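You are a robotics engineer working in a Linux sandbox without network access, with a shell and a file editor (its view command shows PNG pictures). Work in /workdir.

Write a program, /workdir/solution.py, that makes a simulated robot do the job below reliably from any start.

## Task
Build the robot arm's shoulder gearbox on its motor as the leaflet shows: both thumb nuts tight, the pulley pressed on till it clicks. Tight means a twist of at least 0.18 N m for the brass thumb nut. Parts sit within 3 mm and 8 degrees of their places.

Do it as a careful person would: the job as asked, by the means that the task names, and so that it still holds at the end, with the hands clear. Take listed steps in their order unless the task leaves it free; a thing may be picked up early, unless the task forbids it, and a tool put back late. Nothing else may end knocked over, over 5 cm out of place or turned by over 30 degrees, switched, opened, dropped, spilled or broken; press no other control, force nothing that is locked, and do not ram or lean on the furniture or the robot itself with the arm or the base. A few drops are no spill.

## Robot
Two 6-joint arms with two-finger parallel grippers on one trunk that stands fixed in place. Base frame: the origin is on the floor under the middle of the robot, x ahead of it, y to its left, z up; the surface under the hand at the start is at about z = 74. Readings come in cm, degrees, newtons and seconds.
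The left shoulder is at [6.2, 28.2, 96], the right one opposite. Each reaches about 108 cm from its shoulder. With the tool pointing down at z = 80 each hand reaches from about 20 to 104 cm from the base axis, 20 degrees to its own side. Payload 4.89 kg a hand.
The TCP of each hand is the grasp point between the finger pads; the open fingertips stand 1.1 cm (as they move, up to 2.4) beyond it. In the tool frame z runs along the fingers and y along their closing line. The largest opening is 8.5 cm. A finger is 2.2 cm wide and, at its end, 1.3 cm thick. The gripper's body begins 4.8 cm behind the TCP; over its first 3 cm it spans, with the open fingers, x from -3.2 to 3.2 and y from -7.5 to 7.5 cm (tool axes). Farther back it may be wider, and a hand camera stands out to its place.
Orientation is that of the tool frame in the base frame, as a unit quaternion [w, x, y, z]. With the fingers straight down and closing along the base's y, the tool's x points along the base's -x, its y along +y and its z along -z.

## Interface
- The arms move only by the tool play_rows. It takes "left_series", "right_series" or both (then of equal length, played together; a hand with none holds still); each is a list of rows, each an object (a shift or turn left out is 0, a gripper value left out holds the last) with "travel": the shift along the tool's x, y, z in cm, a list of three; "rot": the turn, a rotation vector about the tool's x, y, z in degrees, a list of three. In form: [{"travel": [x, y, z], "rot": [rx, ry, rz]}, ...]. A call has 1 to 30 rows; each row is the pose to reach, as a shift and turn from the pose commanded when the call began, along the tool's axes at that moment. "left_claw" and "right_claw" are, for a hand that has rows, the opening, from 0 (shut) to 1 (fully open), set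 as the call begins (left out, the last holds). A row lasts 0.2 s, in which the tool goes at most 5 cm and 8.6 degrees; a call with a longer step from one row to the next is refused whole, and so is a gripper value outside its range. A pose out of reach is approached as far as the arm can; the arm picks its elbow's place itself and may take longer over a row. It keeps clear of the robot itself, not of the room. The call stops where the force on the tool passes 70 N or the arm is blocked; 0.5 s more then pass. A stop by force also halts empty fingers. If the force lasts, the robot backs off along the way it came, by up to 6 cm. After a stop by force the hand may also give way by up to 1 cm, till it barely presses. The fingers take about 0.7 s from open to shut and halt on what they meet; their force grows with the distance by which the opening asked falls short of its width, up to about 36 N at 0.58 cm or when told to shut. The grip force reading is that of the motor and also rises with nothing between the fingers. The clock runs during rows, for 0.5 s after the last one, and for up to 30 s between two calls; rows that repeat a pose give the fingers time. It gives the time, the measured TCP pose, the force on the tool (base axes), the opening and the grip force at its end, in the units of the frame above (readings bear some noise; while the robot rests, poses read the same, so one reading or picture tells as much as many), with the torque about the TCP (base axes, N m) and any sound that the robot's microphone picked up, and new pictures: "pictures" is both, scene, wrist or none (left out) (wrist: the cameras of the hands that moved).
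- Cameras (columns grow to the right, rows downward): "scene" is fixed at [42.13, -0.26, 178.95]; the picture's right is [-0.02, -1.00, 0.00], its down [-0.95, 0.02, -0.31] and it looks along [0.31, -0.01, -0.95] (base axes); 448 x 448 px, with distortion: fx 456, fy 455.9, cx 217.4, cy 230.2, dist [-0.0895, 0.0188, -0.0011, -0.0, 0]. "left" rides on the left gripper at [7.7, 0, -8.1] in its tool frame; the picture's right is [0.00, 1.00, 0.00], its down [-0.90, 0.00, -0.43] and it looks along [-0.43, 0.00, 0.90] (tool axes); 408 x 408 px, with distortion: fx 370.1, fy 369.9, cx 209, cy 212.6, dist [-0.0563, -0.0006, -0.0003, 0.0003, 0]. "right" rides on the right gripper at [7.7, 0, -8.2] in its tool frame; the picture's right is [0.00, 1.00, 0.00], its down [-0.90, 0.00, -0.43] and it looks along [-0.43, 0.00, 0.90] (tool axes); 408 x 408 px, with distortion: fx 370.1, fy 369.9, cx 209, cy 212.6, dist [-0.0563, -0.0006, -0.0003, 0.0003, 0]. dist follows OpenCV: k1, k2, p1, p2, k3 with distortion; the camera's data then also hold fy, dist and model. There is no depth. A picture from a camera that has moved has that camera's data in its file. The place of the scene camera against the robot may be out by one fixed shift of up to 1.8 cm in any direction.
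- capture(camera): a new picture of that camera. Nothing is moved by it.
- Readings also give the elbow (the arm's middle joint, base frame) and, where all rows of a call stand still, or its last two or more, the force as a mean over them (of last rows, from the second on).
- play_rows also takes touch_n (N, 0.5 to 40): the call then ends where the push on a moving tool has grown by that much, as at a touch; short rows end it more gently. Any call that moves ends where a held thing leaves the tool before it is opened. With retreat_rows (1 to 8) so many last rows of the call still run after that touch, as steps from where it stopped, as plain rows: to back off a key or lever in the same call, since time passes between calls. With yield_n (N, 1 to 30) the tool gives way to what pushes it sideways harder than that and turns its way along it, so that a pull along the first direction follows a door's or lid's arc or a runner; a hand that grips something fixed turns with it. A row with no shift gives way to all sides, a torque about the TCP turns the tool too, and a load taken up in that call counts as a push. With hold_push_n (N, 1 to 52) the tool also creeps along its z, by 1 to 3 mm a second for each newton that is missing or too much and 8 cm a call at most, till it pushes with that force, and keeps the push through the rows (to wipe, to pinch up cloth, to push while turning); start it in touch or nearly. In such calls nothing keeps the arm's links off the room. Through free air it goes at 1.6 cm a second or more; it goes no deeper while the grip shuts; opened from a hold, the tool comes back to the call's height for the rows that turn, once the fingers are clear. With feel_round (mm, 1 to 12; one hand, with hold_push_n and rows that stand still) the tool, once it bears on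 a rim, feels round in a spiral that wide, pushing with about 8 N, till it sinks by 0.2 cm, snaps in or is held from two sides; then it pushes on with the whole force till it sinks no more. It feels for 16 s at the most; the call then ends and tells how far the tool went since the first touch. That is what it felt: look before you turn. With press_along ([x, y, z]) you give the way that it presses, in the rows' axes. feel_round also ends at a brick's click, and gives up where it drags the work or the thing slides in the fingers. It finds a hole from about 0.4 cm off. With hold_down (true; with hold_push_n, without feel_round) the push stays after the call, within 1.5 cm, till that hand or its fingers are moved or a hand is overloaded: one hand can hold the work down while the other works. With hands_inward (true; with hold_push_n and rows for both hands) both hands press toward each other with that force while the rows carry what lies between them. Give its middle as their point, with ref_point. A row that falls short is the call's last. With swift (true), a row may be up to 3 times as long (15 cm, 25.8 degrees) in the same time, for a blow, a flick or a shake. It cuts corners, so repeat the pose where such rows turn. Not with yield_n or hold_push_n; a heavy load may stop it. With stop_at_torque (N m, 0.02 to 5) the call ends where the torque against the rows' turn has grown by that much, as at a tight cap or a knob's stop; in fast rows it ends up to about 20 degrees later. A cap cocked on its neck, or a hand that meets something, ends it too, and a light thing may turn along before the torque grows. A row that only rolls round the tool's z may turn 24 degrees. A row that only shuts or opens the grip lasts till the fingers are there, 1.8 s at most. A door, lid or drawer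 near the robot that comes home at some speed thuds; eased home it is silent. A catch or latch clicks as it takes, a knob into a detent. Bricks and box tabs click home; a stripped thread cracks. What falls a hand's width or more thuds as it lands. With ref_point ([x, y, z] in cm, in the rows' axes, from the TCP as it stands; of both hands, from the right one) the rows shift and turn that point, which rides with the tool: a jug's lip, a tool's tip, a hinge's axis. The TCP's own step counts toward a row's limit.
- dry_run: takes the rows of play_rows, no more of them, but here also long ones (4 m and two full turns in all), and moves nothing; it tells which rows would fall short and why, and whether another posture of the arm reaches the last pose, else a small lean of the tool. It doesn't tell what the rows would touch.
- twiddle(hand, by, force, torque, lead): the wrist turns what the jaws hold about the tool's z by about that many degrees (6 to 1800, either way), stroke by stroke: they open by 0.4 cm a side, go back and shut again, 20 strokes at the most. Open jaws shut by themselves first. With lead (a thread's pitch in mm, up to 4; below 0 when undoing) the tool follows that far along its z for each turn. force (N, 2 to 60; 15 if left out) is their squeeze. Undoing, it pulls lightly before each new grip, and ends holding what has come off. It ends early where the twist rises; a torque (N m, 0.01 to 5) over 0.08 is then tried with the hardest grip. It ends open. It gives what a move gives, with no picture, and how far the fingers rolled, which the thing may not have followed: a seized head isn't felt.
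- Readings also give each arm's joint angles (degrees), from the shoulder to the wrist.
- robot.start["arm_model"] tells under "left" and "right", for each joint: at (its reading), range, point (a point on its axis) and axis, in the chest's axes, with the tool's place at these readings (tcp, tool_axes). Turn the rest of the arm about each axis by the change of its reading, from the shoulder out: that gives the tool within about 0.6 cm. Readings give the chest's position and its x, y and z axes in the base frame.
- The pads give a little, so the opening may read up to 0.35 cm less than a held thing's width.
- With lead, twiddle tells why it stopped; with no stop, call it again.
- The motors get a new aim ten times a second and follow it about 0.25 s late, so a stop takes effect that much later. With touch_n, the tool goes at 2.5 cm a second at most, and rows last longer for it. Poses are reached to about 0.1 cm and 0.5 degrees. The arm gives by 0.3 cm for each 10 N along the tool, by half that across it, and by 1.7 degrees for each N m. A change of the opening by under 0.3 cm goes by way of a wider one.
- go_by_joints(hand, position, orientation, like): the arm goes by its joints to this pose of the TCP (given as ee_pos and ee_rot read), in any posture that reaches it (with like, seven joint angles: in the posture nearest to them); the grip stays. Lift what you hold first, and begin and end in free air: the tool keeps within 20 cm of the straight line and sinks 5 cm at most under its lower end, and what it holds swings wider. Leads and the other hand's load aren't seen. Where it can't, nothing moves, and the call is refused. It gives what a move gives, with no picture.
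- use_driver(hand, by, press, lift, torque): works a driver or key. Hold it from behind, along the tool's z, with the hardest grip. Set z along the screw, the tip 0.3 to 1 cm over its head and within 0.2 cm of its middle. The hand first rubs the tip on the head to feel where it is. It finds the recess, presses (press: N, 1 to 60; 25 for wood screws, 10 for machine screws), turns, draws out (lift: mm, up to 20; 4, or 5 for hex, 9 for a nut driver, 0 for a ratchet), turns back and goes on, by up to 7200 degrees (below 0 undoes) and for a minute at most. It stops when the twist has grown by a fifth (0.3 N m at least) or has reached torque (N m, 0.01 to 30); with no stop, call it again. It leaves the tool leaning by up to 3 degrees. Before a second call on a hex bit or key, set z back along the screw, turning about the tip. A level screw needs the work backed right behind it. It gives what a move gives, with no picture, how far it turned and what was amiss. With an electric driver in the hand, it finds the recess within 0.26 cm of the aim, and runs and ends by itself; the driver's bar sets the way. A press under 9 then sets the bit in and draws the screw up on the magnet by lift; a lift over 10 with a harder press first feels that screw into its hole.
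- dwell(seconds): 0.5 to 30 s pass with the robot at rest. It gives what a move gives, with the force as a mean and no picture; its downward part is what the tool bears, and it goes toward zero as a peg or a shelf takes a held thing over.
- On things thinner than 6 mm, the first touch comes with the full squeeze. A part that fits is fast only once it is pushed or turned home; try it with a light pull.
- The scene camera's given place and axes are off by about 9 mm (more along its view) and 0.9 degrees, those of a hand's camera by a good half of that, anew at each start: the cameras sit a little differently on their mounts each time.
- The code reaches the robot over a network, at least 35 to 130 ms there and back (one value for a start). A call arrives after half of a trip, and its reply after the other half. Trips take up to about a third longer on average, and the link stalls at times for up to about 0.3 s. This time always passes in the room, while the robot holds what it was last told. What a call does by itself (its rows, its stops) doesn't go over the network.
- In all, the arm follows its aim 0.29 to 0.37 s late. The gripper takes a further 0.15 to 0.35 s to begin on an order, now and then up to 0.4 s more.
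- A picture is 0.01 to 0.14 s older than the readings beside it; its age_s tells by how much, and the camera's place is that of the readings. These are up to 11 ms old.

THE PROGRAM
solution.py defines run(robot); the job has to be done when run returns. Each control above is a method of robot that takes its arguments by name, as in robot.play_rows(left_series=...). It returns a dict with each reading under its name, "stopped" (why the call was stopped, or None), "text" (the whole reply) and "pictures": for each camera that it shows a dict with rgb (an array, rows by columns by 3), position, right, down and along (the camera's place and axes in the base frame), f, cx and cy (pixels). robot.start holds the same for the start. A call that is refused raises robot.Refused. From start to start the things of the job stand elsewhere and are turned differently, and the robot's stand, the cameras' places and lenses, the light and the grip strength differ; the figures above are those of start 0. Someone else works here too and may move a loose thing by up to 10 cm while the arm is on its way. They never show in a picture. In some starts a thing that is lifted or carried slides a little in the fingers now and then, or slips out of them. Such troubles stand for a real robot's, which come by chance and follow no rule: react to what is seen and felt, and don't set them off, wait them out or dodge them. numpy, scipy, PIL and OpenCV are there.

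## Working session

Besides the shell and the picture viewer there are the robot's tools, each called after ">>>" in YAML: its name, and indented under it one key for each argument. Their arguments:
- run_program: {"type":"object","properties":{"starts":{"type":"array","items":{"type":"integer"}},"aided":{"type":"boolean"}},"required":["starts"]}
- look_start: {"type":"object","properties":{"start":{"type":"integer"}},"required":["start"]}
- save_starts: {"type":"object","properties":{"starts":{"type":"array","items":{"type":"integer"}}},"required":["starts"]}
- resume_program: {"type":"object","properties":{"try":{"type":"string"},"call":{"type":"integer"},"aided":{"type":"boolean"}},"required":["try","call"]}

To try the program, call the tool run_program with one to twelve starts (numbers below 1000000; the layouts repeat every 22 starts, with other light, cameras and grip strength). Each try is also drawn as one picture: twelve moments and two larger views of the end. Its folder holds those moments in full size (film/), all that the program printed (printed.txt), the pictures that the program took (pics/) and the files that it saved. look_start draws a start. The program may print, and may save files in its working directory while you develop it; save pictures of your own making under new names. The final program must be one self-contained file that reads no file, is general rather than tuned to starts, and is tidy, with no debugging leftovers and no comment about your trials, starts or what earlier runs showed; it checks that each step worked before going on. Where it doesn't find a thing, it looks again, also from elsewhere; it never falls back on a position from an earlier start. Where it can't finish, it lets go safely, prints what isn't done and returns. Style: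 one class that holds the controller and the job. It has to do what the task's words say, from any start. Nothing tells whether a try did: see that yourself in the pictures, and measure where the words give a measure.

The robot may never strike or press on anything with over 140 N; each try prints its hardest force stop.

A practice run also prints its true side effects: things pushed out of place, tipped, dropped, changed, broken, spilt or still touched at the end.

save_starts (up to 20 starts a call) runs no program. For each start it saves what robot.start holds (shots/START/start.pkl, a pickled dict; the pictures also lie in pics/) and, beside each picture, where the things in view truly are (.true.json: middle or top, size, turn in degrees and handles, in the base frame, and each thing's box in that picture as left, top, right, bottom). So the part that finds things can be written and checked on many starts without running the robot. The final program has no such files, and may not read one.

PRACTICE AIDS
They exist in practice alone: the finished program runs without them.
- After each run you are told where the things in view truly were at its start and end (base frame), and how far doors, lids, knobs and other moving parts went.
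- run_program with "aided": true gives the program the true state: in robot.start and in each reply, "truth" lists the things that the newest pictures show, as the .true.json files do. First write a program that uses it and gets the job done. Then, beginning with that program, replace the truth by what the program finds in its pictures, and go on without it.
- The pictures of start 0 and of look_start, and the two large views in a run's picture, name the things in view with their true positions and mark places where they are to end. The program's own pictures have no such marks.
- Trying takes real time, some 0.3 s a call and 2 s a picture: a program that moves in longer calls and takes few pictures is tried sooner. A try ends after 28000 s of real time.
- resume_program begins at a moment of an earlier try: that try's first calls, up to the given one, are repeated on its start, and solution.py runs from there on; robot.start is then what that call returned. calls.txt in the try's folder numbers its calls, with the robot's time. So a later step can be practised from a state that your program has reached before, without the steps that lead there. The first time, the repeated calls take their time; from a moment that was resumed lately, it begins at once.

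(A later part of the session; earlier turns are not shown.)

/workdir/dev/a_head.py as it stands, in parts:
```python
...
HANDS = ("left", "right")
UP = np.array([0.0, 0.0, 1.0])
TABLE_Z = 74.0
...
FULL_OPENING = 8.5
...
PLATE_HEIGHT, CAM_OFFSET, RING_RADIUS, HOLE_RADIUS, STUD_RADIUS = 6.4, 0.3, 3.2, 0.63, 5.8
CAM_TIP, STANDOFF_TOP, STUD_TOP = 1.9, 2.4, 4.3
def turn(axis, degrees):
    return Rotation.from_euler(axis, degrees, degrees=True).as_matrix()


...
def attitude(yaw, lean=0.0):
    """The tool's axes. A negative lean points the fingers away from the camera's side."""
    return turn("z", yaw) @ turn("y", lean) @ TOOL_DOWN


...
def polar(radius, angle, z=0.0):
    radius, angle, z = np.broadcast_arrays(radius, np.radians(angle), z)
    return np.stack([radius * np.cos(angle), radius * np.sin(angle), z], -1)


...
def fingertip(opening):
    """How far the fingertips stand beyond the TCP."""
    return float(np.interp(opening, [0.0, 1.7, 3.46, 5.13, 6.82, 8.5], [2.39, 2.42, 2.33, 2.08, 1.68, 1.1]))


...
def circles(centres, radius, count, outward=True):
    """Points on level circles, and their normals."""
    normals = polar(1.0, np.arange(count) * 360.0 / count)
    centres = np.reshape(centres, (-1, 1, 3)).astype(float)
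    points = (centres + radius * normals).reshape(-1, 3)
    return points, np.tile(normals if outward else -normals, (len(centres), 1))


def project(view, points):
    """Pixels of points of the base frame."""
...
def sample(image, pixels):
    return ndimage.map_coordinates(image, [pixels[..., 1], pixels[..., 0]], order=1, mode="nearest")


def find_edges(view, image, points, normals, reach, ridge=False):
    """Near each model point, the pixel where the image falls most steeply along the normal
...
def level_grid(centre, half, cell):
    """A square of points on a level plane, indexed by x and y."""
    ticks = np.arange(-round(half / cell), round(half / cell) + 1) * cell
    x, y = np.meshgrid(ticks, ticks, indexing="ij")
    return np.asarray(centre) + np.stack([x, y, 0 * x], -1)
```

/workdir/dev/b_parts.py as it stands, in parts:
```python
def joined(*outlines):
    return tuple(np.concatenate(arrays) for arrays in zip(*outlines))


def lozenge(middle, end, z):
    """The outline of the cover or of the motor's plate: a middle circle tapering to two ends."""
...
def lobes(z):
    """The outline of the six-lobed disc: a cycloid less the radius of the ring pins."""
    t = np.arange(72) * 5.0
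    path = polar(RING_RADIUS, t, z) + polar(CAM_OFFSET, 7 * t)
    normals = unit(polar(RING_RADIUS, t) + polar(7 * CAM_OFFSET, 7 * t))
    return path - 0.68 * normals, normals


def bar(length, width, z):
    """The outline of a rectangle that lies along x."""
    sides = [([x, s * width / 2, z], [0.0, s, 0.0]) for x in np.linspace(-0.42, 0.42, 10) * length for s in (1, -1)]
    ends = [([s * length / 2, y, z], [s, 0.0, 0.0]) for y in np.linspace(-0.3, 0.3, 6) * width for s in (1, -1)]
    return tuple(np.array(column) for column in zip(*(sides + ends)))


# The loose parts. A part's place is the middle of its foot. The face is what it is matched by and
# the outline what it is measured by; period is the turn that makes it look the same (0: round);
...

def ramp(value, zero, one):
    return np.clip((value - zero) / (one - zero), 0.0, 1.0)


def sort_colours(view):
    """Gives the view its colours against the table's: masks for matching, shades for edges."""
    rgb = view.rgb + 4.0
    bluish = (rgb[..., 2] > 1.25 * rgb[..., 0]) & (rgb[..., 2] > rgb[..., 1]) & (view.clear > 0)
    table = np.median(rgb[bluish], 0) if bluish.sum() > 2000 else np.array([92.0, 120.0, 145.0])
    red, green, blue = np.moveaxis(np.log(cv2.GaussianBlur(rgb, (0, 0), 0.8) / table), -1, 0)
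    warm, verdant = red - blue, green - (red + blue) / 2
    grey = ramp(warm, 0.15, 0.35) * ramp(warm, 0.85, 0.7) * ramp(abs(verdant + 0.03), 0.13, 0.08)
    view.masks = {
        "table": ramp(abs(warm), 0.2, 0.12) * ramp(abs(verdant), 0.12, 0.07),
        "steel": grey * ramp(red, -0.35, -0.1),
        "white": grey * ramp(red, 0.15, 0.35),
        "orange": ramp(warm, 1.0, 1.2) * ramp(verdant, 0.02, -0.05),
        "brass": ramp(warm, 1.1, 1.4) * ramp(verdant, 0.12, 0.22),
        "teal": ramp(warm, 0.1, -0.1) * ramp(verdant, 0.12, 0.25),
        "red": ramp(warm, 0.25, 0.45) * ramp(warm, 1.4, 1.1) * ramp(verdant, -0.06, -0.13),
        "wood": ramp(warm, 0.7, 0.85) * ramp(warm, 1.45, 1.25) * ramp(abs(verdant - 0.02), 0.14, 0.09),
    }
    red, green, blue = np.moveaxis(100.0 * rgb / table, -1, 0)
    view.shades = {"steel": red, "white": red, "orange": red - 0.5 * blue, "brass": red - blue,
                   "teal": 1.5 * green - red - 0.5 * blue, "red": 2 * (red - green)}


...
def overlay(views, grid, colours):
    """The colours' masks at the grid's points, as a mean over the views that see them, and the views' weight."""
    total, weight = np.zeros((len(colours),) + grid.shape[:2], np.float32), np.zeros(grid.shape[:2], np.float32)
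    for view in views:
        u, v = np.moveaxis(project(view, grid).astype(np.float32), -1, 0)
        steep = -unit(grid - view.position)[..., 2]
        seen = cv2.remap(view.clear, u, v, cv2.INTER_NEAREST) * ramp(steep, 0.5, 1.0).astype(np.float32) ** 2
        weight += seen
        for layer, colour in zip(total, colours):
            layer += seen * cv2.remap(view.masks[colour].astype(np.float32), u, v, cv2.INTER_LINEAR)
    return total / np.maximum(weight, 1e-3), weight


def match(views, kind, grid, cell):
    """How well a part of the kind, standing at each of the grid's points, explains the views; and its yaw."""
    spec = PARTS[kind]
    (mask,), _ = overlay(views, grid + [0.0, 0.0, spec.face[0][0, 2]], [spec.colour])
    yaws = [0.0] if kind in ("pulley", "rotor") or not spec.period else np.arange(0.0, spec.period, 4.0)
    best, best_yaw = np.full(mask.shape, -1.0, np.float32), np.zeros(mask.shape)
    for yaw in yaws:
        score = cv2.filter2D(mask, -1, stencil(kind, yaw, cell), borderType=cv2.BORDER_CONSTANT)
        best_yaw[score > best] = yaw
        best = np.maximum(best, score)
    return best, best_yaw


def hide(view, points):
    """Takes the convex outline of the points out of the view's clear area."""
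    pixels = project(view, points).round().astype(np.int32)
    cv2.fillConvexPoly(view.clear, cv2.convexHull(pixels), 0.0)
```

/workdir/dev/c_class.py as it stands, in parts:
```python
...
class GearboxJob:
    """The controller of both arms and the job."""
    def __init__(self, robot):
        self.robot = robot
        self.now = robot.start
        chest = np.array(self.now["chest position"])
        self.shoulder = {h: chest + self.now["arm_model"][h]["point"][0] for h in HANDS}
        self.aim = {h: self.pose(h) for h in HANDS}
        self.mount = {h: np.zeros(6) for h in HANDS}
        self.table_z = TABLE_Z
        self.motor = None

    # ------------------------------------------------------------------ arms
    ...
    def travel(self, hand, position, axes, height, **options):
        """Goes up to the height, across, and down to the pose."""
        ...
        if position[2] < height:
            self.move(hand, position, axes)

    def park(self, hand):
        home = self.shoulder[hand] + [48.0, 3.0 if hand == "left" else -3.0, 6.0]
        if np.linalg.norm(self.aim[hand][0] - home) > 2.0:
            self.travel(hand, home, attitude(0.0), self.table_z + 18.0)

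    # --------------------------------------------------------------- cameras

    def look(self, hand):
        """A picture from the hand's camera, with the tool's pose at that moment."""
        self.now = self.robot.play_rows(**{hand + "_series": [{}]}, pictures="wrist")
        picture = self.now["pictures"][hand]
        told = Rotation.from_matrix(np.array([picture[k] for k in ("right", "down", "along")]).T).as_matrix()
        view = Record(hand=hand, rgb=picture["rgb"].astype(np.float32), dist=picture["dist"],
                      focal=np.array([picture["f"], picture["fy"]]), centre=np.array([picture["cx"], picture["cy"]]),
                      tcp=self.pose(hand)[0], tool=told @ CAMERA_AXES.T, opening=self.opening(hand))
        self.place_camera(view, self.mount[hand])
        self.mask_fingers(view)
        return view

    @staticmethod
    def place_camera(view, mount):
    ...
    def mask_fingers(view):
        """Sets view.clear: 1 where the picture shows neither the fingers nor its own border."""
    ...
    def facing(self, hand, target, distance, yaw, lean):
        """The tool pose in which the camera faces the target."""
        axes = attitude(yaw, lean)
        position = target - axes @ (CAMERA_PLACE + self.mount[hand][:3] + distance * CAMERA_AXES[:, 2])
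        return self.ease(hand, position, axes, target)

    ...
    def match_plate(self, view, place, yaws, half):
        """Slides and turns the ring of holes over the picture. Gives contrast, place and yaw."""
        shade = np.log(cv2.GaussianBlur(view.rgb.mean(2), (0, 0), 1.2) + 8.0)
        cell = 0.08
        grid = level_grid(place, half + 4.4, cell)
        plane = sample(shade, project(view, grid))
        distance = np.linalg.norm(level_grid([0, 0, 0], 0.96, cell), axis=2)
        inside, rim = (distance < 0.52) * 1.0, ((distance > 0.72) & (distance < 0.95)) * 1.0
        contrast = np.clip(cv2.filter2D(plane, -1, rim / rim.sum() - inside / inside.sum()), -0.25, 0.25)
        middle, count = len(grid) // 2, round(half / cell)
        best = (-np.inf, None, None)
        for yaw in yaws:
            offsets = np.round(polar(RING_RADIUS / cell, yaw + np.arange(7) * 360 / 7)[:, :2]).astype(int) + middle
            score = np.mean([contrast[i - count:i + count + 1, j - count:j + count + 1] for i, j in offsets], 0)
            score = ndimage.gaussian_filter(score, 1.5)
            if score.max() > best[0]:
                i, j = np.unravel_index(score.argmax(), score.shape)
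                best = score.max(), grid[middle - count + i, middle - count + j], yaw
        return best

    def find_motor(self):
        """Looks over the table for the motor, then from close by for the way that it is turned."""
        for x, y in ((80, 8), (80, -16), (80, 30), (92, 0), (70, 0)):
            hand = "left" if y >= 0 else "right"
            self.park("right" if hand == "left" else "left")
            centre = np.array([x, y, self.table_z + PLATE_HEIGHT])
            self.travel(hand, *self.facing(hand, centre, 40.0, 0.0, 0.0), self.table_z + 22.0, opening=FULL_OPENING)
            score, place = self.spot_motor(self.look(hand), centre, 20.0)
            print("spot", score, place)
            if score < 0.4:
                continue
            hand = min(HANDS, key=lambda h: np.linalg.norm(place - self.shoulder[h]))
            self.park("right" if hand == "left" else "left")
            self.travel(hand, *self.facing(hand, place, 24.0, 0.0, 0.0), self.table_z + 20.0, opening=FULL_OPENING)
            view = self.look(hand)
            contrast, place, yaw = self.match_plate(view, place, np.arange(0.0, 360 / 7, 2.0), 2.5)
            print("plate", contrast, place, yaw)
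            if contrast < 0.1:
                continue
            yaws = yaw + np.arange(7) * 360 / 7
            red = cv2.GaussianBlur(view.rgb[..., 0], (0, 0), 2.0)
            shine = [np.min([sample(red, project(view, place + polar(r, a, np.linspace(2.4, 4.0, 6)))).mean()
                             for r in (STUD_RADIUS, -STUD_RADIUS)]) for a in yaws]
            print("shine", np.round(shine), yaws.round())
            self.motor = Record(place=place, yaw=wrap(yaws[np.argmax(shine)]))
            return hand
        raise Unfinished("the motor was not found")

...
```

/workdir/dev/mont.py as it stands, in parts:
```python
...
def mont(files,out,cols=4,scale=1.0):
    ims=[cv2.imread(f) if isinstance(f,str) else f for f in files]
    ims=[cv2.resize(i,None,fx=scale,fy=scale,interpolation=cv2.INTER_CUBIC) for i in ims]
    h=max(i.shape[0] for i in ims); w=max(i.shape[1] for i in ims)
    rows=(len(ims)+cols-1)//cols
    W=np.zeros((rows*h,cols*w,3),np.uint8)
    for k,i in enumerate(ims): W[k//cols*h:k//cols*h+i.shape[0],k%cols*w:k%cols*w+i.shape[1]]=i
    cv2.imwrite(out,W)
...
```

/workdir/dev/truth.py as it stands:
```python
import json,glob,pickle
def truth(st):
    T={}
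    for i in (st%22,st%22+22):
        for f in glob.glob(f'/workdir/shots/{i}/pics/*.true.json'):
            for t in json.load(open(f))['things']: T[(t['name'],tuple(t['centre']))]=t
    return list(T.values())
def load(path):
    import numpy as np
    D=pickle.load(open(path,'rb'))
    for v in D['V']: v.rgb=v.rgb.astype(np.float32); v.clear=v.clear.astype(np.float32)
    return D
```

View /tmp/m.png

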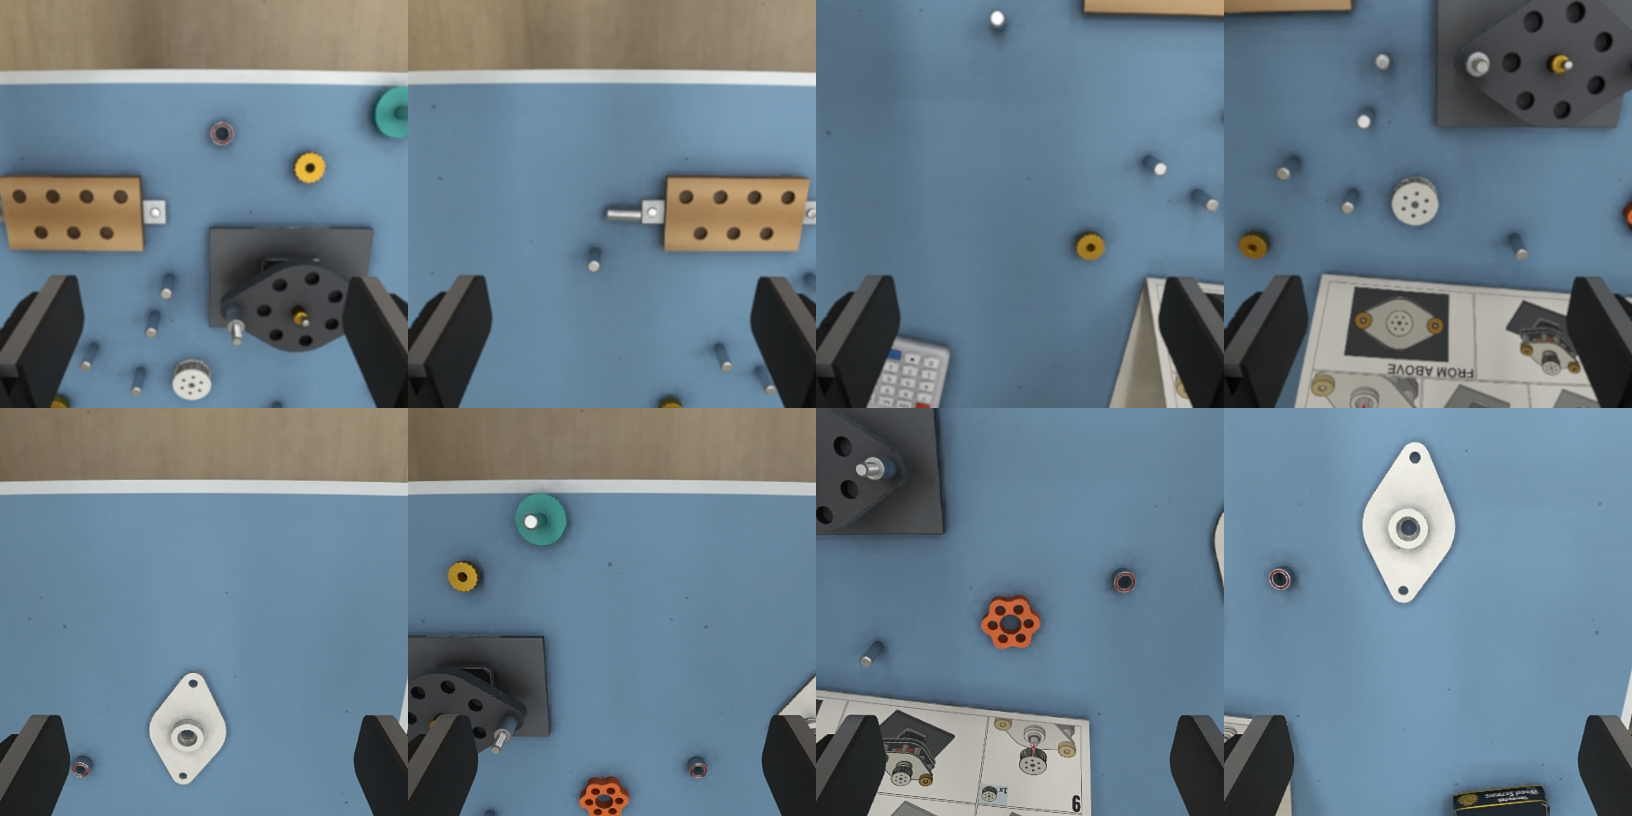

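```bash
cd /workdir/dev; python - <<'E'
import pickle,numpy as np
D=pickle.load(open('W0.pkl','rb'))
print(type(D), len(D))
for x in (D if isinstance(D,list) else D.items()):
    if isinstance(x,dict): print({k:(v if np.size(v)<10 else np.shape(v)) for k,v in x.items()}); break
    else: print(x if not hasattr(x,'__dict__') else x.__dict__.keys()); break
E
cat ../runs/009_start1/calls.txt | head -8; cat ../runs/009_start1/out.txt; python -c "
from truth import *
import numpy as np
for st in range(22):
    T=truth(st); m=[t for t in T if 'motor' in t['name']]
    print(st, m[0]['centre'][:2] if m else None, ' '.join('%s(%.0f,%.0f)'%(t['name'].split()[-1][:3]+('*' if t['tilt'] else ''),*t['centre'][:2]) for t in sorted(T,key=lambda t:t['name']) if 'motor' not in t['name']))
"
```

```text
<class 'dict'> 63
('3leaf0', namespace(rgb=array([[[ 84, 112, 134],
        [ 84, 112, 135],
        [ 86, 114, 137],
        ...,
        [ 92, 121, 143],
        [ 92, 122, 144],
        [ 92, 121, 143]],

       [[ 85, 113, 135],
        [ 84, 112, 135],
        [ 85, 112, 136],
        ...,
        [ 91, 120, 144],
        [ 92, 120, 144],
        [ 91, 120, 143]],

       [[ 84, 113, 135],
        [ 83, 111, 134],
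        [ 85, 112, 136],
        ...,
        [ 92, 121, 145],
        [ 92, 120, 144],
        [ 92, 120, 144]],

       ...,

       [[ 16,  17,  18],
        [ 16,  17,  18],
        [ 17,  19,  19],
        ...,
        [ 17,  20,  20],
        [ 17,  20,  19],
        [ 18,  20,  20]],

       [[ 16,  17,  18],
        [ 17,  18,  19],
        [ 16,  18,  18],
        ...,
        [ 19,  21,  21],
        [ 17,  19,  19],
        [ 18,  20,  20]],

       [[ 17,  17,  18],
        [ 18,  18,  19],
        [ 19,  20,  20],
        ...,
        [ 18,  20,  20],
        [ 18,  19,  20],
        [ 17,  18,  19]]], shape=(408, 408, 3), dtype=uint8), f=array([370.1, 369.9]), c=array([209. , 212.6]), k=array([-0.0563, -0.0006, -0.0003,  0.0003,  0.    ]), Rt=array([[-8.19577583e-01, -7.86389421e-04,  5.72967684e-01],
       [-3.74509069e-03,  9.99985049e-01, -3.98454358e-03],
       [-5.72955984e-01, -5.41145853e-03, -8.19568274e-01]]), C0=array([[-7.86389421e-04,  4.92773424e-01,  8.70157305e-01],
       [ 9.99985049e-01,  5.09632934e-03, -1.98235191e-03],
       [-5.41145853e-03,  8.70142736e-01, -4.92770064e-01]]), p0=array([ 81.11,   9.83, 106.  ]), tcp=array([ 91.9 ,   9.81, 103.74]), name='leaf0', use='tcp', p=array([ 79.6868183 ,   9.87050348, 106.38950636]), C=array([[ 0.00410909,  0.49047735,  0.87144425],
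       [ 0.99998267,  0.00165905, -0.00564895],
       [-0.00421645,  0.87145236, -0.49046203]]), s=np.float64(1.0), dc=array([0., 0.])))
1 1.9 s play_rows
2 2.8 s play_rows
3 4.0 s play_rows
4 4.9 s play_rows
5 8.1 s play_rows
6 11.4 s play_rows
7 12.3 s play_rows
8 13.2 s play_rows
spot 1.0000000000000004 [81.44 -0.28 80.4 ]
plate 0.24992909 [80.88  0.2  80.4 ] 12.0
shine [ 59.  55.  68.  64.  62. 142.  71.] [ 12.  63. 115. 166. 218. 269. 321.]
18 namespace(place=array([81.001,  0.001, 80.351]), yaw=np.float64(-90.1486726532884)) {'left': array([-0.036, -0.126,  1.118, -0.1  ,  0.225,  0.065]), 'right': array([-0.073, -0.086, -0.195, -0.381, -0.149, -0.187])} 0.30871014876010616 163.37170100212097
9693.400077819824 216.7958061695099 {'pic': 70.831782579422, 'move': 138.84434247016907} 8.070619126
0 [81.0, 10.0] nut(65,-21) nut(69,6) dis(84,-4) bea(96,8) bea(71,14) pin(73,19) pin(84,-14) pin(82,24) pin(90,10) pin(89,24) pin(66,-14) pin(66,12) rot(77,46) cov(97,36) pul(93,-11)
1 [81.0, 0.0] nut(69,1) nut(98,-26) dis(95,14) bea(91,24) bea(66,-7) pin(93,-16) pin(90,-21) pin(78,-34) pin(81,-12) pin(98,0) pin(86,-14) pin*(74,-32) rot(64,8) cov(86,36) pul(94,-10)
2 [86.0, 15.0] nut(97,-15) nut(80,28) dis(76,10) bea(93,27) bea(74,33) pin(88,30) pin(70,11) pin(69,-7) pin(84,3) pin(85,-15) pin(100,11) pin(69,5) rot(82,37) cov(95,40) pul(98,2)
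3 [81.0, 10.0] nut(66,10) nut(64,-21) dis(92,9) bea(85,-4) bea(89,24) pin(62,2) pin(79,-10) pin(89,-12) pin(70,6) pin(90,-5) pin(90,18) pin(68,-2) rot(88,30) cov(73,32) pul(90,-20)
4 [81.0, -5.0] nut(91,-38) nut(91,2) dis(78,19) bea(70,16) bea(86,7) pin(66,-20) pin(68,-13) pin(93,-9) pin(65,-12) pin(65,-8) pin(82,-28) pin(65,-30) rot(77,27) cov(68,2) pul(93,-28)
5 [81.0, 0.0] nut(89,-28) nut(70,13) dis(71,31) bea(79,-12) bea(91,-11) pin(88,-20) pin(72,6) pin(65,-4) pin(67,-33) pin(68,1) pin(73,-4) pin(96,-5) rot(80,16) cov(91,19) pul(62,-11)
6 [81.0, 0.0] nut(86,-28) nut(92,-13) dis(66,1) bea(75,22) bea(72,28) pin(69,-12) pin(92,-32) pin(81,14) pin(71,-7) pin(88,-35) pin(87,-11) pin(78,-38) rot(92,-3) cov(90,25) pul(82,-14)
7 None nut(73,2) nut(100,5) dis(82,39) bea(72,20) bea(74,30) pin(86,-11) pin(72,-17) pin(78,22) pin(69,-10) pin(85,-4) pin(87,25) pin(82,26) rot(71,9) cov(107,37) pul(100,-8)
8 [81.0, -5.0] nut(71,-42) nut(66,-21) dis(84,-20) bea(91,-12) bea(70,4) pin(80,-39) pin(73,-12) pin(68,-10) pin(72,-1) pin(90,-6) pin(64,-26) pin(64,-30) rot(72,29) cov(80,14) pul(90,-31)
9 [86.0, 15.0] nut(98,21) nut(98,9) dis(92,29) bea(74,34) bea(69,26) pin(67,-2) pin(82,-17) pin(87,-2) pin*(77,2) pin(77,12) pin(73,2) pin(87,-11) rot(71,16) cov(87,44) pul(72,-7)
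10 [86.0, 5.0] nut(97,12) nut(70,-15) dis(73,15) bea(77,-2) bea(74,24) pin(88,-10) pin(70,-4) pin(100,-16) pin(74,6) pin(74,-7) pin(76,-27) pin(72,-0) rot(83,27) cov(94,38) pul(90,-30)
11 [81.0, 10.0] nut(65,3) nut(89,-10) dis(68,25) bea(69,-1) bea(93,36) pin(100,-10) pin(70,17) pin(70,7) pin(80,-3) pin(95,15) pin(72,14) pin(80,-14) rot(69,38) cov(82,32) pul(92,2)
12 [81.0, 15.0] nut(67,-14) nut(82,-18) dis(77,48) bea(67,20) bea(72,20) pin(97,4) pin(92,6) pin(72,12) pin(88,-3) pin(65,-0) pin(68,24) pin*(75,-16) rot(73,33) cov(88,41) pul(92,19)
13 [81.0, 0.0] nut(64,7) nut(93,-4) dis(64,-9) bea(93,-10) bea(67,18) pin(69,-33) pin(88,-32) pin(94,-16) pin(84,-16) pin(69,-18) pin(65,-4) pin(85,-33) rot(67,25) cov(83,16) pul(86,-22)
14 None nut(73,-38) nut(71,-33) dis(72,-13) bea(93,28) bea(102,-10) pin(98,-10) pin(86,-29) pin(72,-4) pin(78,-12) pin(73,-0) pin(89,-35) pin(90,-20) rot(72,15) cov(84,14) pul(91,-27)
15 [86.0, 5.0] nut(92,-26) nut(89,-16) dis(79,33) bea(72,-11) bea(75,8) pin(72,-2) pin(71,-6) pin(90,-11) pin(69,-12) pin(99,11) pin(95,-17) pin(83,-29) rot(75,14) cov(95,23) pul(109,-17)
16 [86.0, 5.0] nut(78,-31) nut(98,6) dis(72,7) bea(90,22) bea(81,25) pin(86,-7) pin(98,-14) pin(79,19) pin(71,-14) pin(93,-10) pin(71,-2) pin(90,-7) rot(79,34) cov(92,36) pul(89,-18)
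17 [81.0, 10.0] nut(66,-15) nut(96,20) dis(69,39) bea(68,27) bea(73,2) pin(96,5) pin(90,10) pin(67,5) pin(70,1) pin(69,22) pin(94,-9) pin(91,-22) rot(73,47) cov(81,30) pul(76,-26)
18 [81.0, 0.0] nut(67,-5) nut(67,-24) dis(79,15) bea(83,-11) bea(70,14) pin(94,-9) pin(68,0) pin(93,-16) pin(84,-19) pin(66,-18) pin(64,-13) pin(66,9) rot(65,14) cov(79,30) pul(95,-25)
19 [86.0, 10.0] nut(88,-11) nut(101,9) dis(84,32) bea(81,27) bea(94,44) pin(77,13) pin(95,11) pin(96,-0) pin(75,4) pin(96,16) pin(72,20) pin(86,-18) rot(88,42) cov(95,28) pul(93,-17)
20 [86.0, 10.0] nut(72,17) nut(92,-9) dis(74,30) bea(87,30) bea(81,23) pin(70,4) pin(92,-1) pin(79,-25) pin(97,-13) pin(83,-12) pin(86,-15) pin(70,-4) rot(87,24) cov(88,45) pul(94,-22)
21 [81.0, -5.0] nut(95,-5) nut(86,-18) dis(78,15) bea(91,29) bea(67,18) pin(95,-37) pin(88,-28) pin(81,-28) pin(68,-34) pin(81,-18) rot(96,3) cov(93,15) pul(68,-13)
```

```bash
cd /workdir/dev; python - <<'E'
s=open('b_parts.py').read()
i=s.index('# The loose parts.'); j=s.index('def ramp(')
new='''def column(x, radius, low, high):
    """Points on an upright cylinder that stands at x."""
    heights = np.linspace(low, high, int((high - low) / 0.7) + 2)
    return circles([[x, 0.0, z] for z in heights], radius, int(8 + 8 * radius))[0]


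# The loose parts. A part's place is the middle of its foot. It is matched and measured by its face,
# and its body is made of convex pieces. Period is the turn that makes it look the same (0: round).
# The fingers close on width, with their tips grip over the foot, along across if that is given.
PARTS = {
    "cover": Record(colour="white", radius=7.0, period=180, width=3.4, grip=0.75, across=None,
                    face=joined(lozenge(4.1, 1.2, 0.6), circles(polar(STUD_RADIUS, [0, 180], 0.6), 0.47, 16, False)),
                    body=[np.r_[lozenge(4.1, 1.2, 0.0)[0], lozenge(4.1, 1.2, 0.6)[0], column(0, 1.7, 0.6, 1.6)]]),
    "pulley": Record(colour="white", radius=2.1, period=0, width=4.2, grip=0.3, across=None,
                     face=circles([0, 0, 1.8], 2.1, 48), body=[column(0, 2.1, 0.0, 1.8)]),
    "disc": Record(colour="orange", radius=2.8, period=60, width=5.0, grip=0.25, across=30.0,
                   face=joined(lobes(1.2), circles([0, 0, 1.2], 1.03, 24, False),
                               circles(polar(1.7, np.arange(6) * 60.0, 1.2), 0.52, 12, False)),
                   body=[np.r_[lobes(0.0)[0], lobes(1.2)[0]]]),
    "rotor": Record(colour="teal", radius=2.2, period=0, width=1.2, grip=2.6, across=None,
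                    face=circles([0, 0, 1.4], 2.2, 48), body=[column(0, 2.2, 0.0, 1.4), column(0, 0.6, 1.4, 5.5)]),
    "nut": Record(colour="brass", radius=1.4, period=0, width=2.75, grip=0.3, across=None,
                  face=circles([0, 0, 1.4], 1.35, 48), body=[column(0, 1.4, 0.0, 1.4)]),
    "bearing": Record(colour="red", radius=1.0, period=0, width=2.0, grip=0.5, across=None,
                      face=circles([0, 0, 1.3], 0.81, 36), body=[column(0, 1.0, 0.0, 1.3)]),
    "pin": Record(colour="steel", radius=0.6, period=0, width=1.2, grip=2.4, across=None,
                  face=circles([0, 0, 3.36], 0.54, 32), body=[column(0, 0.6, 0.0, 3.4)]),
    "lying pin": Record(colour="steel", radius=1.8, period=180, width=1.2, grip=0.2, across=90.0,
                        face=bar(3.4, 0.95, 0.9), body=[np.r_[bar(3.4, 1.2, 0.2)[0], bar(3.4, 1.2, 1.1)[0]]]),
}
MOTOR_BODY = [
    np.concatenate([lozenge(4.5, 1.3, z)[0] for z in (0.0, -0.8, -1.6)]),
    np.concatenate([column(0, 4.0, -PLATE_HEIGHT, -1.0)]),
    column(STUD_RADIUS, 0.7, 0.0, STANDOFF_TOP), column(STUD_RADIUS, 0.4, STANDOFF_TOP, STUD_TOP),
    column(-STUD_RADIUS, 0.7, 0.0, STANDOFF_TOP), column(-STUD_RADIUS, 0.4, STANDOFF_TOP, STUD_TOP),
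    column(0, 0.3, 0.0, CAM_TIP),
]


def placed(points, thing):
    """Points of a thing's own frame in the base frame."""
    return thing.place + points @ turn("z", thing.yaw).T


'''
s=s[:i]+new+s[j:]
s=s.replace('''    red, green, blue = np.moveaxis(100.0''','''    view.unclaimed = view.clear.copy()
    red, green, blue = np.moveaxis(100.0''')
s=s.replace("cv2.remap(view.clear, u, v","cv2.remap(view.unclaimed, u, v")
s=s.replace('''    yaws = [0.0] if kind in ("pulley", "rotor") or not spec.period else np.arange(0.0, spec.period, 4.0)
''','')
s=s.replace("    for yaw in yaws:\n        score = cv2.filter2D(mask","    for yaw in np.arange(0.0, max(spec.period, 1), 4.0):\n        score = cv2.filter2D(mask")
i=s.index('def hide(')
s=s[:i]+'''def claim(views, thing, body):
    """Keeps the outline of a known thing out of all later matches in these views."""
    for view in views:
        for piece in body:
            pixels = project(view, placed(piece, thing)).round().astype(np.int32)
            cv2.fillConvexPoly(view.unclaimed, cv2.convexHull(pixels), 0.0)


def measure(view, kind, place, yaw):
    """Fits a part's face to the edges in the view. Gives place, yaw and the share of the outline that fits."""
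    spec = PARTS[kind]
    points, normals = spec.face

    def outline(values):
        return placed(points + values[3] * normals, Record(place=np.r_[values[:2], place[2]], yaw=values[2]))

    def misfit(values):
        errors = ((project(view, outline(values)) - pixels) * across).sum(1) * weight
        return np.r_[errors, (values[2] - yaw) * (0.01 if spec.period else 100.0), values[3] * 10.0]

    values = np.r_[place[:2], yaw, 0.0]
    for reach in (4.0, 2.5, 1.5):
        pixels, across, contrast = find_edges(view, view.shades[spec.colour], outline(values),
                                              normals @ turn("z", values[2]).T, reach, ridge=kind == "bearing")
        weight = np.clip(contrast / max(np.percentile(contrast, 75), 1e-6), 0.0, 1.0)
        values = least_squares(misfit, values, loss="soft_l1", f_scale=0.4).x
    share = np.mean((weight > 0.15) & (abs(misfit(values)[:-2]) < 0.8 * weight))
    return np.r_[values[:2], place[2]], values[2], share


def clearance(points, position, axes, boxes):
    """The least distance from the hand's boxes to the points that stand higher than its lowest corner."""
    tips = np.array([[x, 0.0, boxes[0, 1, 2]] for x in (-1.1, 1.1)])
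    local = (points[points[:, 2] > (position + tips @ axes.T)[:, 2].min() - 0.05] - position) @ axes
    local[:, 1] = abs(local[:, 1])
    outside = np.maximum(boxes[:, None, 0] - local, local - boxes[:, None, 1])
    return np.min(np.linalg.norm(np.maximum(outside, 0.0), axis=2) + np.minimum(outside.max(2), 0.0), initial=9.0)


def grip_pose(kind, place, yaw, lean=0.0):
    """The tool's pose when it holds a part that stands at the place."""
    spec, axes = PARTS[kind], attitude(yaw, lean)
    along = np.clip(-lean / 50.0, -0.8, 0.8)
    height = spec.grip + (1.1 - abs(along)) * abs(np.sin(np.radians(lean)))
    return place + height * UP - axes @ [along, 0.0, fingertip(spec.width)], axes


'''
open('b_parts.py','w').write(s)
E
cat > d_stock.py <<'E'

    # ----------------------------------------------------------- loose parts

    def survey(self, shift=0.0):
        """Looks over the whole table and lists the loose parts and whatever else stands on it."""
        views = []
        for hand in sorted(HANDS, key=lambda h: h != self.working):
            self.use(hand)
            side = 1.0 if hand == "left" else -1.0
            for ahead, aside in ((-8.0, 11.0), (-8.0, 35.0), (13.0, 35.0), (13.0, 11.0)):
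                target = np.r_[self.motor.place[:2] * [1.0, 0.6] + [ahead + shift, side * aside + shift], self.table_z]
                self.travel(hand, *self.facing(hand, target, 36.0, 4.0 * shift, 8.0), self.cruise, opening=FULL_OPENING)
                views.append(self.look(hand))
        self.map_table(views)

    def map_table(self, views):
        """Finds the table's extent, the fixed things on it, and the loose parts."""
        grid = level_grid(np.r_[self.motor.place[:2] * [1.0, 0.6], self.table_z], 60.0, CELL)[220:-160]
        layers = [overlay([view], grid, ["table", "wood"]) for view in views]
        seen = np.max([weight for _, weight in layers], 0) > 0.1
        bare = ndimage.binary_opening(np.max([masks[0] * (weight > 0.1) for masks, weight in layers], 0) > 0.5, iterations=2)
        labels, _ = ndimage.label(bare)
        main = labels == np.argmax(np.bincount(labels.ravel())[1:]) + 1
        top = cv2.fillConvexPoly(np.zeros(bare.shape, np.uint8), cv2.convexHull(cv2.findNonZero(main * np.uint8(1))), 1) > 0
        self.table = Record(grid=grid, inside=CELL * ndimage.distance_transform_edt(top), bare=bare)
        self.parts = self.find_parts(views, grid)

        # Whatever hides the table and is neither motor nor part is a fixture; if not of wood, it may be tall.
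        known = np.zeros(bare.shape, np.uint8)
        for thing, body in [(self.motor, MOTOR_BASE)] + [(p, PARTS[p.kind].body) for p in self.parts if p.kind not in ("pin", "lying pin")]:
            cells = (placed(np.concatenate(body), thing) - grid[0, 0])[:, 1::-1] / CELL
            cv2.fillConvexPoly(known, cv2.convexHull(cells.round().astype(np.int32)), 1)
        taken = top & ~bare & ~ndimage.binary_dilation(known, iterations=7)
        wood = overlay(views, grid, ["wood"])[0][0] > 0.5
        depth = CELL * ndimage.distance_transform_edt(taken | ~top)
        labels, count = ndimage.label(ndimage.binary_opening(taken, iterations=2))
        points = [np.zeros((0, 3))]
        for label in range(1, count + 1):
            blob = labels == label
            if (blob & seen).sum() * CELL ** 2 < 12.0:
                continue
            if wood[blob].mean() > 0.4:
                height = np.where(ndimage.binary_closing(wood & blob, iterations=8), 2.3, 0.7)
            else:
                height = np.minimum(1.5 + 2.2 * depth, 30.0)
            rim = blob & ~ndimage.binary_erosion(blob)
            lattice = np.zeros_like(blob)
            lattice[::5, ::5] = True
            for cells, share in ((rim, 0.4), (rim, 1.0), (blob & lattice, 1.0)):
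                points.append(grid[cells] + share * height[cells, None] * UP)
        self.fixtures = np.concatenate(points)

    def find_parts(self, views, grid):
        """The loose parts that the views show on the grid, the larger kinds first."""
        table = overlay(views, grid, ["table"])[0][0]
        inside = sample(self.table.inside, (grid - self.table.grid[0, 0])[..., 1::-1] / CELL)
        claim(views, self.motor, MOTOR_BODY)
        for part in self.fitted:
            claim(views, part, PARTS[part.kind].body)
        found = []
        for kind, spec in PARTS.items():
            score, yaw = match(views, kind, grid, CELL)
            size = 2 * int((spec.radius + 1.5) / CELL) + 1
            score *= ramp(cv2.blur(table, (size, size)), 0.1, 0.3)
            score *= inside > (1.0 if spec.colour == "steel" else 0.0)
            while score.max() > 0.5:
                cell = np.unravel_index(score.argmax(), score.shape)
                found.append(Record(kind=kind, place=grid[cell].copy(), yaw=yaw[cell], score=score[cell]))
                claim(views, found[-1], spec.body)
                score[np.linalg.norm(grid - grid[cell], axis=2) < 1.8 * spec.radius] = 0.0
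        return found
E
python - <<'E'
import re
s=open('/workdir/dev/b_parts.py').read()
s=s.replace('''

def placed(''','''MOTOR_BASE = [bar(16.0, 11.2, -PLATE_HEIGHT)[0], np.array([[x, y, 0.0] for x in (-8.0, 8.0) for y in (-5.6, 5.6)])]
CELL = 0.15


def placed(''',1).replace("]\nMOTOR_BASE","]\nMOTOR_BASE")
open('/workdir/dev/b_parts.py','w').write(s)
s=open('/workdir/dev/c_class.py').read()
s=s.replace('''        self.motor = None
''','''        self.motor = self.table = self.fixtures = self.working = None
        self.parts, self.fitted = [], []
        self.cruise = TABLE_Z + 18.0
''')
s=s.replace('''        self.mask_fingers(view)
        return view
''','''        self.mask_fingers(view)
        sort_colours(view)
        return view
''')
i=s.index('    def park('); j=s.index('    # --------------------------------------------------------------- cameras')
s=s[:i]+'''    def park(self, hand):
        home = self.shoulder[hand] + [46.0, 14.0 if hand == "left" else -14.0, 4.0]
        if np.linalg.norm(self.aim[hand][0] - home) > 2.0:
            self.travel(hand, home, attitude(0.0), self.cruise)

    def use(self, hand):
        """Clears the way for this hand."""
        self.park("right" if hand == "left" else "left")
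        self.working = hand

'''+s[j:]
s=s.replace('self.park("right" if hand == "left" else "left")\n            ','self.use(hand)\n            ')
open('/workdir/dev/c_class.py','w').write(s)
E
grep -n "use(\|park(" c_class.py; grep -n -B3 -A3 MOTOR_BASE b_parts.py
cat > det.py <<'E'
exec(''.join(open(f).read() for f in ('a_head.py','b_parts.py','c_class.py','d_stock.py')))
from truth import *; import glob,time,sys
np.set_printoptions(precision=2,suppress=True,linewidth=200)
def offline(f):
    st=int(f.split('start')[1].split('/')[0]); D=load(f)
    class R: start=pickle.load(open(f'/workdir/shots/{st}/start.pkl','rb'))
    j=GearboxJob(R); j.motor=D['motor']; j.mount=D['mount']; j.table_z=j.motor.place[2]-PLATE_HEIGHT
    V=D['V'][-8:]
    for v in V: sort_colours(v)
    j.map_table(V)
    return st,j,V
if __name__=='__main__':
  ims=[]
  for f in sorted(glob.glob(sys.argv[1])):
    t0=time.time(); st,j,V=offline(f); T=truth(st)
    print('start',st,time.time()-t0,len(j.fixtures))
    for k in PARTS:
        out=[]
        for p in j.parts:
            if p.kind!=k: continue
            d=min([np.linalg.norm(np.array(t['centre'][:2])-p.place[:2]) for t in T if t['name'].split()[-1]==k.split()[-1] and (t['tilt']>0)==(k=='lying pin')]+[99])
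            out.append('%.2f/%.2f'%(p.score,d) if d<1 else '%.2f X(%.0f,%.0f)'%(p.score,*p.place[:2]))
        print('  ',k,*out)
    im=np.dstack([j.table.bare*120+(j.table.inside>0)*60]*3).astype(np.uint8)
    for p in j.fixtures:
        c=((p-j.table.grid[0,0])/CELL).round().astype(int); cv2.circle(im,(int(c[1]),int(c[0])),1,(0,int(min(255,(p[2]-74)*20)),255),-1)
    for p in j.parts:
        for q in placed(np.concatenate(PARTS[p.kind].body),p):
            c=((q-j.table.grid[0,0])/CELL).round().astype(int); cv2.circle(im,(int(c[1]),int(c[0])),0,(255,0,0),-1)
    ims.append(im[::-1,::-1])
  from mont import mont; mont(ims,'/tmp/m.png',2,1.0)
E
python det.py '../runs/00[89]*/log.pkl'
```

```text
118:    def park(self, hand):
123:    def use(self, hand):
125:        self.park("right" if hand == "left" else "left")
211:            self.use(hand)
219:            self.use(hand)
239:            self.use(hand)
71-    column(-STUD_RADIUS, 0.7, 0.0, STANDOFF_TOP), column(-STUD_RADIUS, 0.4, STANDOFF_TOP, STUD_TOP),
72-    column(0, 0.3, 0.0, CAM_TIP),
73-]
74:MOTOR_BASE = [bar(16.0, 11.2, -PLATE_HEIGHT)[0], np.array([[x, y, 0.0] for x in (-8.0, 8.0) for y in (-5.6, 5.6)])]
75-CELL = 0.15
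76-
77-
start 9 13.2371985912323 4307
   cover 0.95/0.12
   pulley 1.00/0.08
   disc 0.61/0.08
   rotor 0.99/0.06
   nut 0.87/0.26 0.82/0.22
   bearing 0.88/0.05 0.83/0.15
   pin 0.99/0.10 0.99/0.10 0.99/0.11 0.99/0.09 0.96/0.01 0.62 X(77,-13) 0.60 X(117,48) 0.60 X(115,-36) 0.52 X(115,-31) 0.52 X(115,-27) 0.50 X(115,-33)
   lying pin 0.67 X(117,-30) 0.67/0.06 0.64 X(116,-34) 0.51 X(91,9) 0.50 X(105,44)
start 1 14.702291250228882 3934
   cover 0.93/0.07
   pulley 0.95/0.11
   disc 0.59/0.20
   rotor 0.96/0.11
   nut 0.87/0.11 0.86/0.15
   bearing 0.92/0.05 0.88/0.05
   pin 0.99/0.07 0.98/0.05 0.98/0.11 0.98/0.11 0.98/0.07 0.96/0.07 0.77 X(73,-33) 0.73 X(117,-24) 0.55 X(117,22) 0.55 X(73,-31) 0.53 X(72,-12) 0.52 X(72,-28) 0.52 X(74,-12) 0.52 X(108,-45) 0.51 X(74,-13) 0.50 X(74,-28) 0.50 X(114,49)
   lying pin 0.51/0.95 0.50 X(77,-7)
start 15 12.753883123397827 3950
   cover 0.88/0.07
   pulley 0.98/0.10
   disc 0.63/0.05
   rotor 0.86/0.10
   nut 0.89/0.11 0.88/0.07
   bearing 0.90/0.11 0.86/0.05
   pin 0.99/0.07 0.99/0.05 0.99/0.07 0.99/0.11 0.99/0.11 0.98/0.11 0.98/0.14 0.70 X(84,-52) 0.70 X(106,-52) 0.67 X(77,-8) 0.61 X(104,-52) 0.61 X(118,33) 0.57 X(77,-9) 0.56 X(119,-9) 0.54 X(104,-8) 0.52 X(78,-8) 0.52 X(107,34) 0.52 X(116,-36)
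   lying pin 0.53 X(79,-9) 0.51 X(118,-38) 0.50 X(111,33)
start 6 12.848812341690063 4169
   cover 0.96/0.06
   pulley 0.99/0.12
   disc 0.74/0.15
   rotor 0.83/0.11
   nut 0.91/0.22 0.90/0.15
   bearing 0.89/0.06 0.86/0.08
   pin 0.99/0.04 0.99/0.01 0.99/0.05 0.98/0.17 0.98/0.04 0.98/0.11 0.97/0.11 0.71 X(117,31) 0.58 X(108,-45) 0.57 X(117,-13) 0.55 X(74,-30) 0.55 X(72,-30) 0.55 X(74,-28) 0.55 X(72,-28) 0.54 X(72,-12) 0.54 X(102,30) 0.53 X(72,-14) 0.53 X(74,-12) 0.52 X(115,-42) 0.51 X(74,-14) 0.51 X(99,-11)
   lying pin 0.61 X(112,-41) 0.51 X(101,-9)
start 7 12.742414712905884 3420
   cover 0.98/0.18
   pulley 0.98/0.05
   disc 0.74/0.01
   rotor 0.90/0.10
   nut 0.81/0.15 0.79/0.20
   bearing 0.89/0.08 0.86/0.12
   pin 0.99/0.04 0.98/0.06 0.98/0.05 0.98/0.01 0.98/0.08 0.98/0.17 0.95/0.16 0.74 X(101,-48) 0.62 X(81,-48) 0.59 X(116,-40) 0.56 X(80,-48) 0.55 X(117,-16) 0.54 X(77,-4) 0.53 X(83,-48) 0.53 X(116,26) 0.52 X(103,23) 0.51 X(99,-48) 0.51 X(116,-31) 0.51 X(97,-48) 0.50 X(116,-36) 0.50 X(94,-48) 0.50 X(69,-48)
   lying pin 0.66 X(117,-33) 0.60 X(115,-38) 0.53 X(106,21) 0.50 X(90,17)
```

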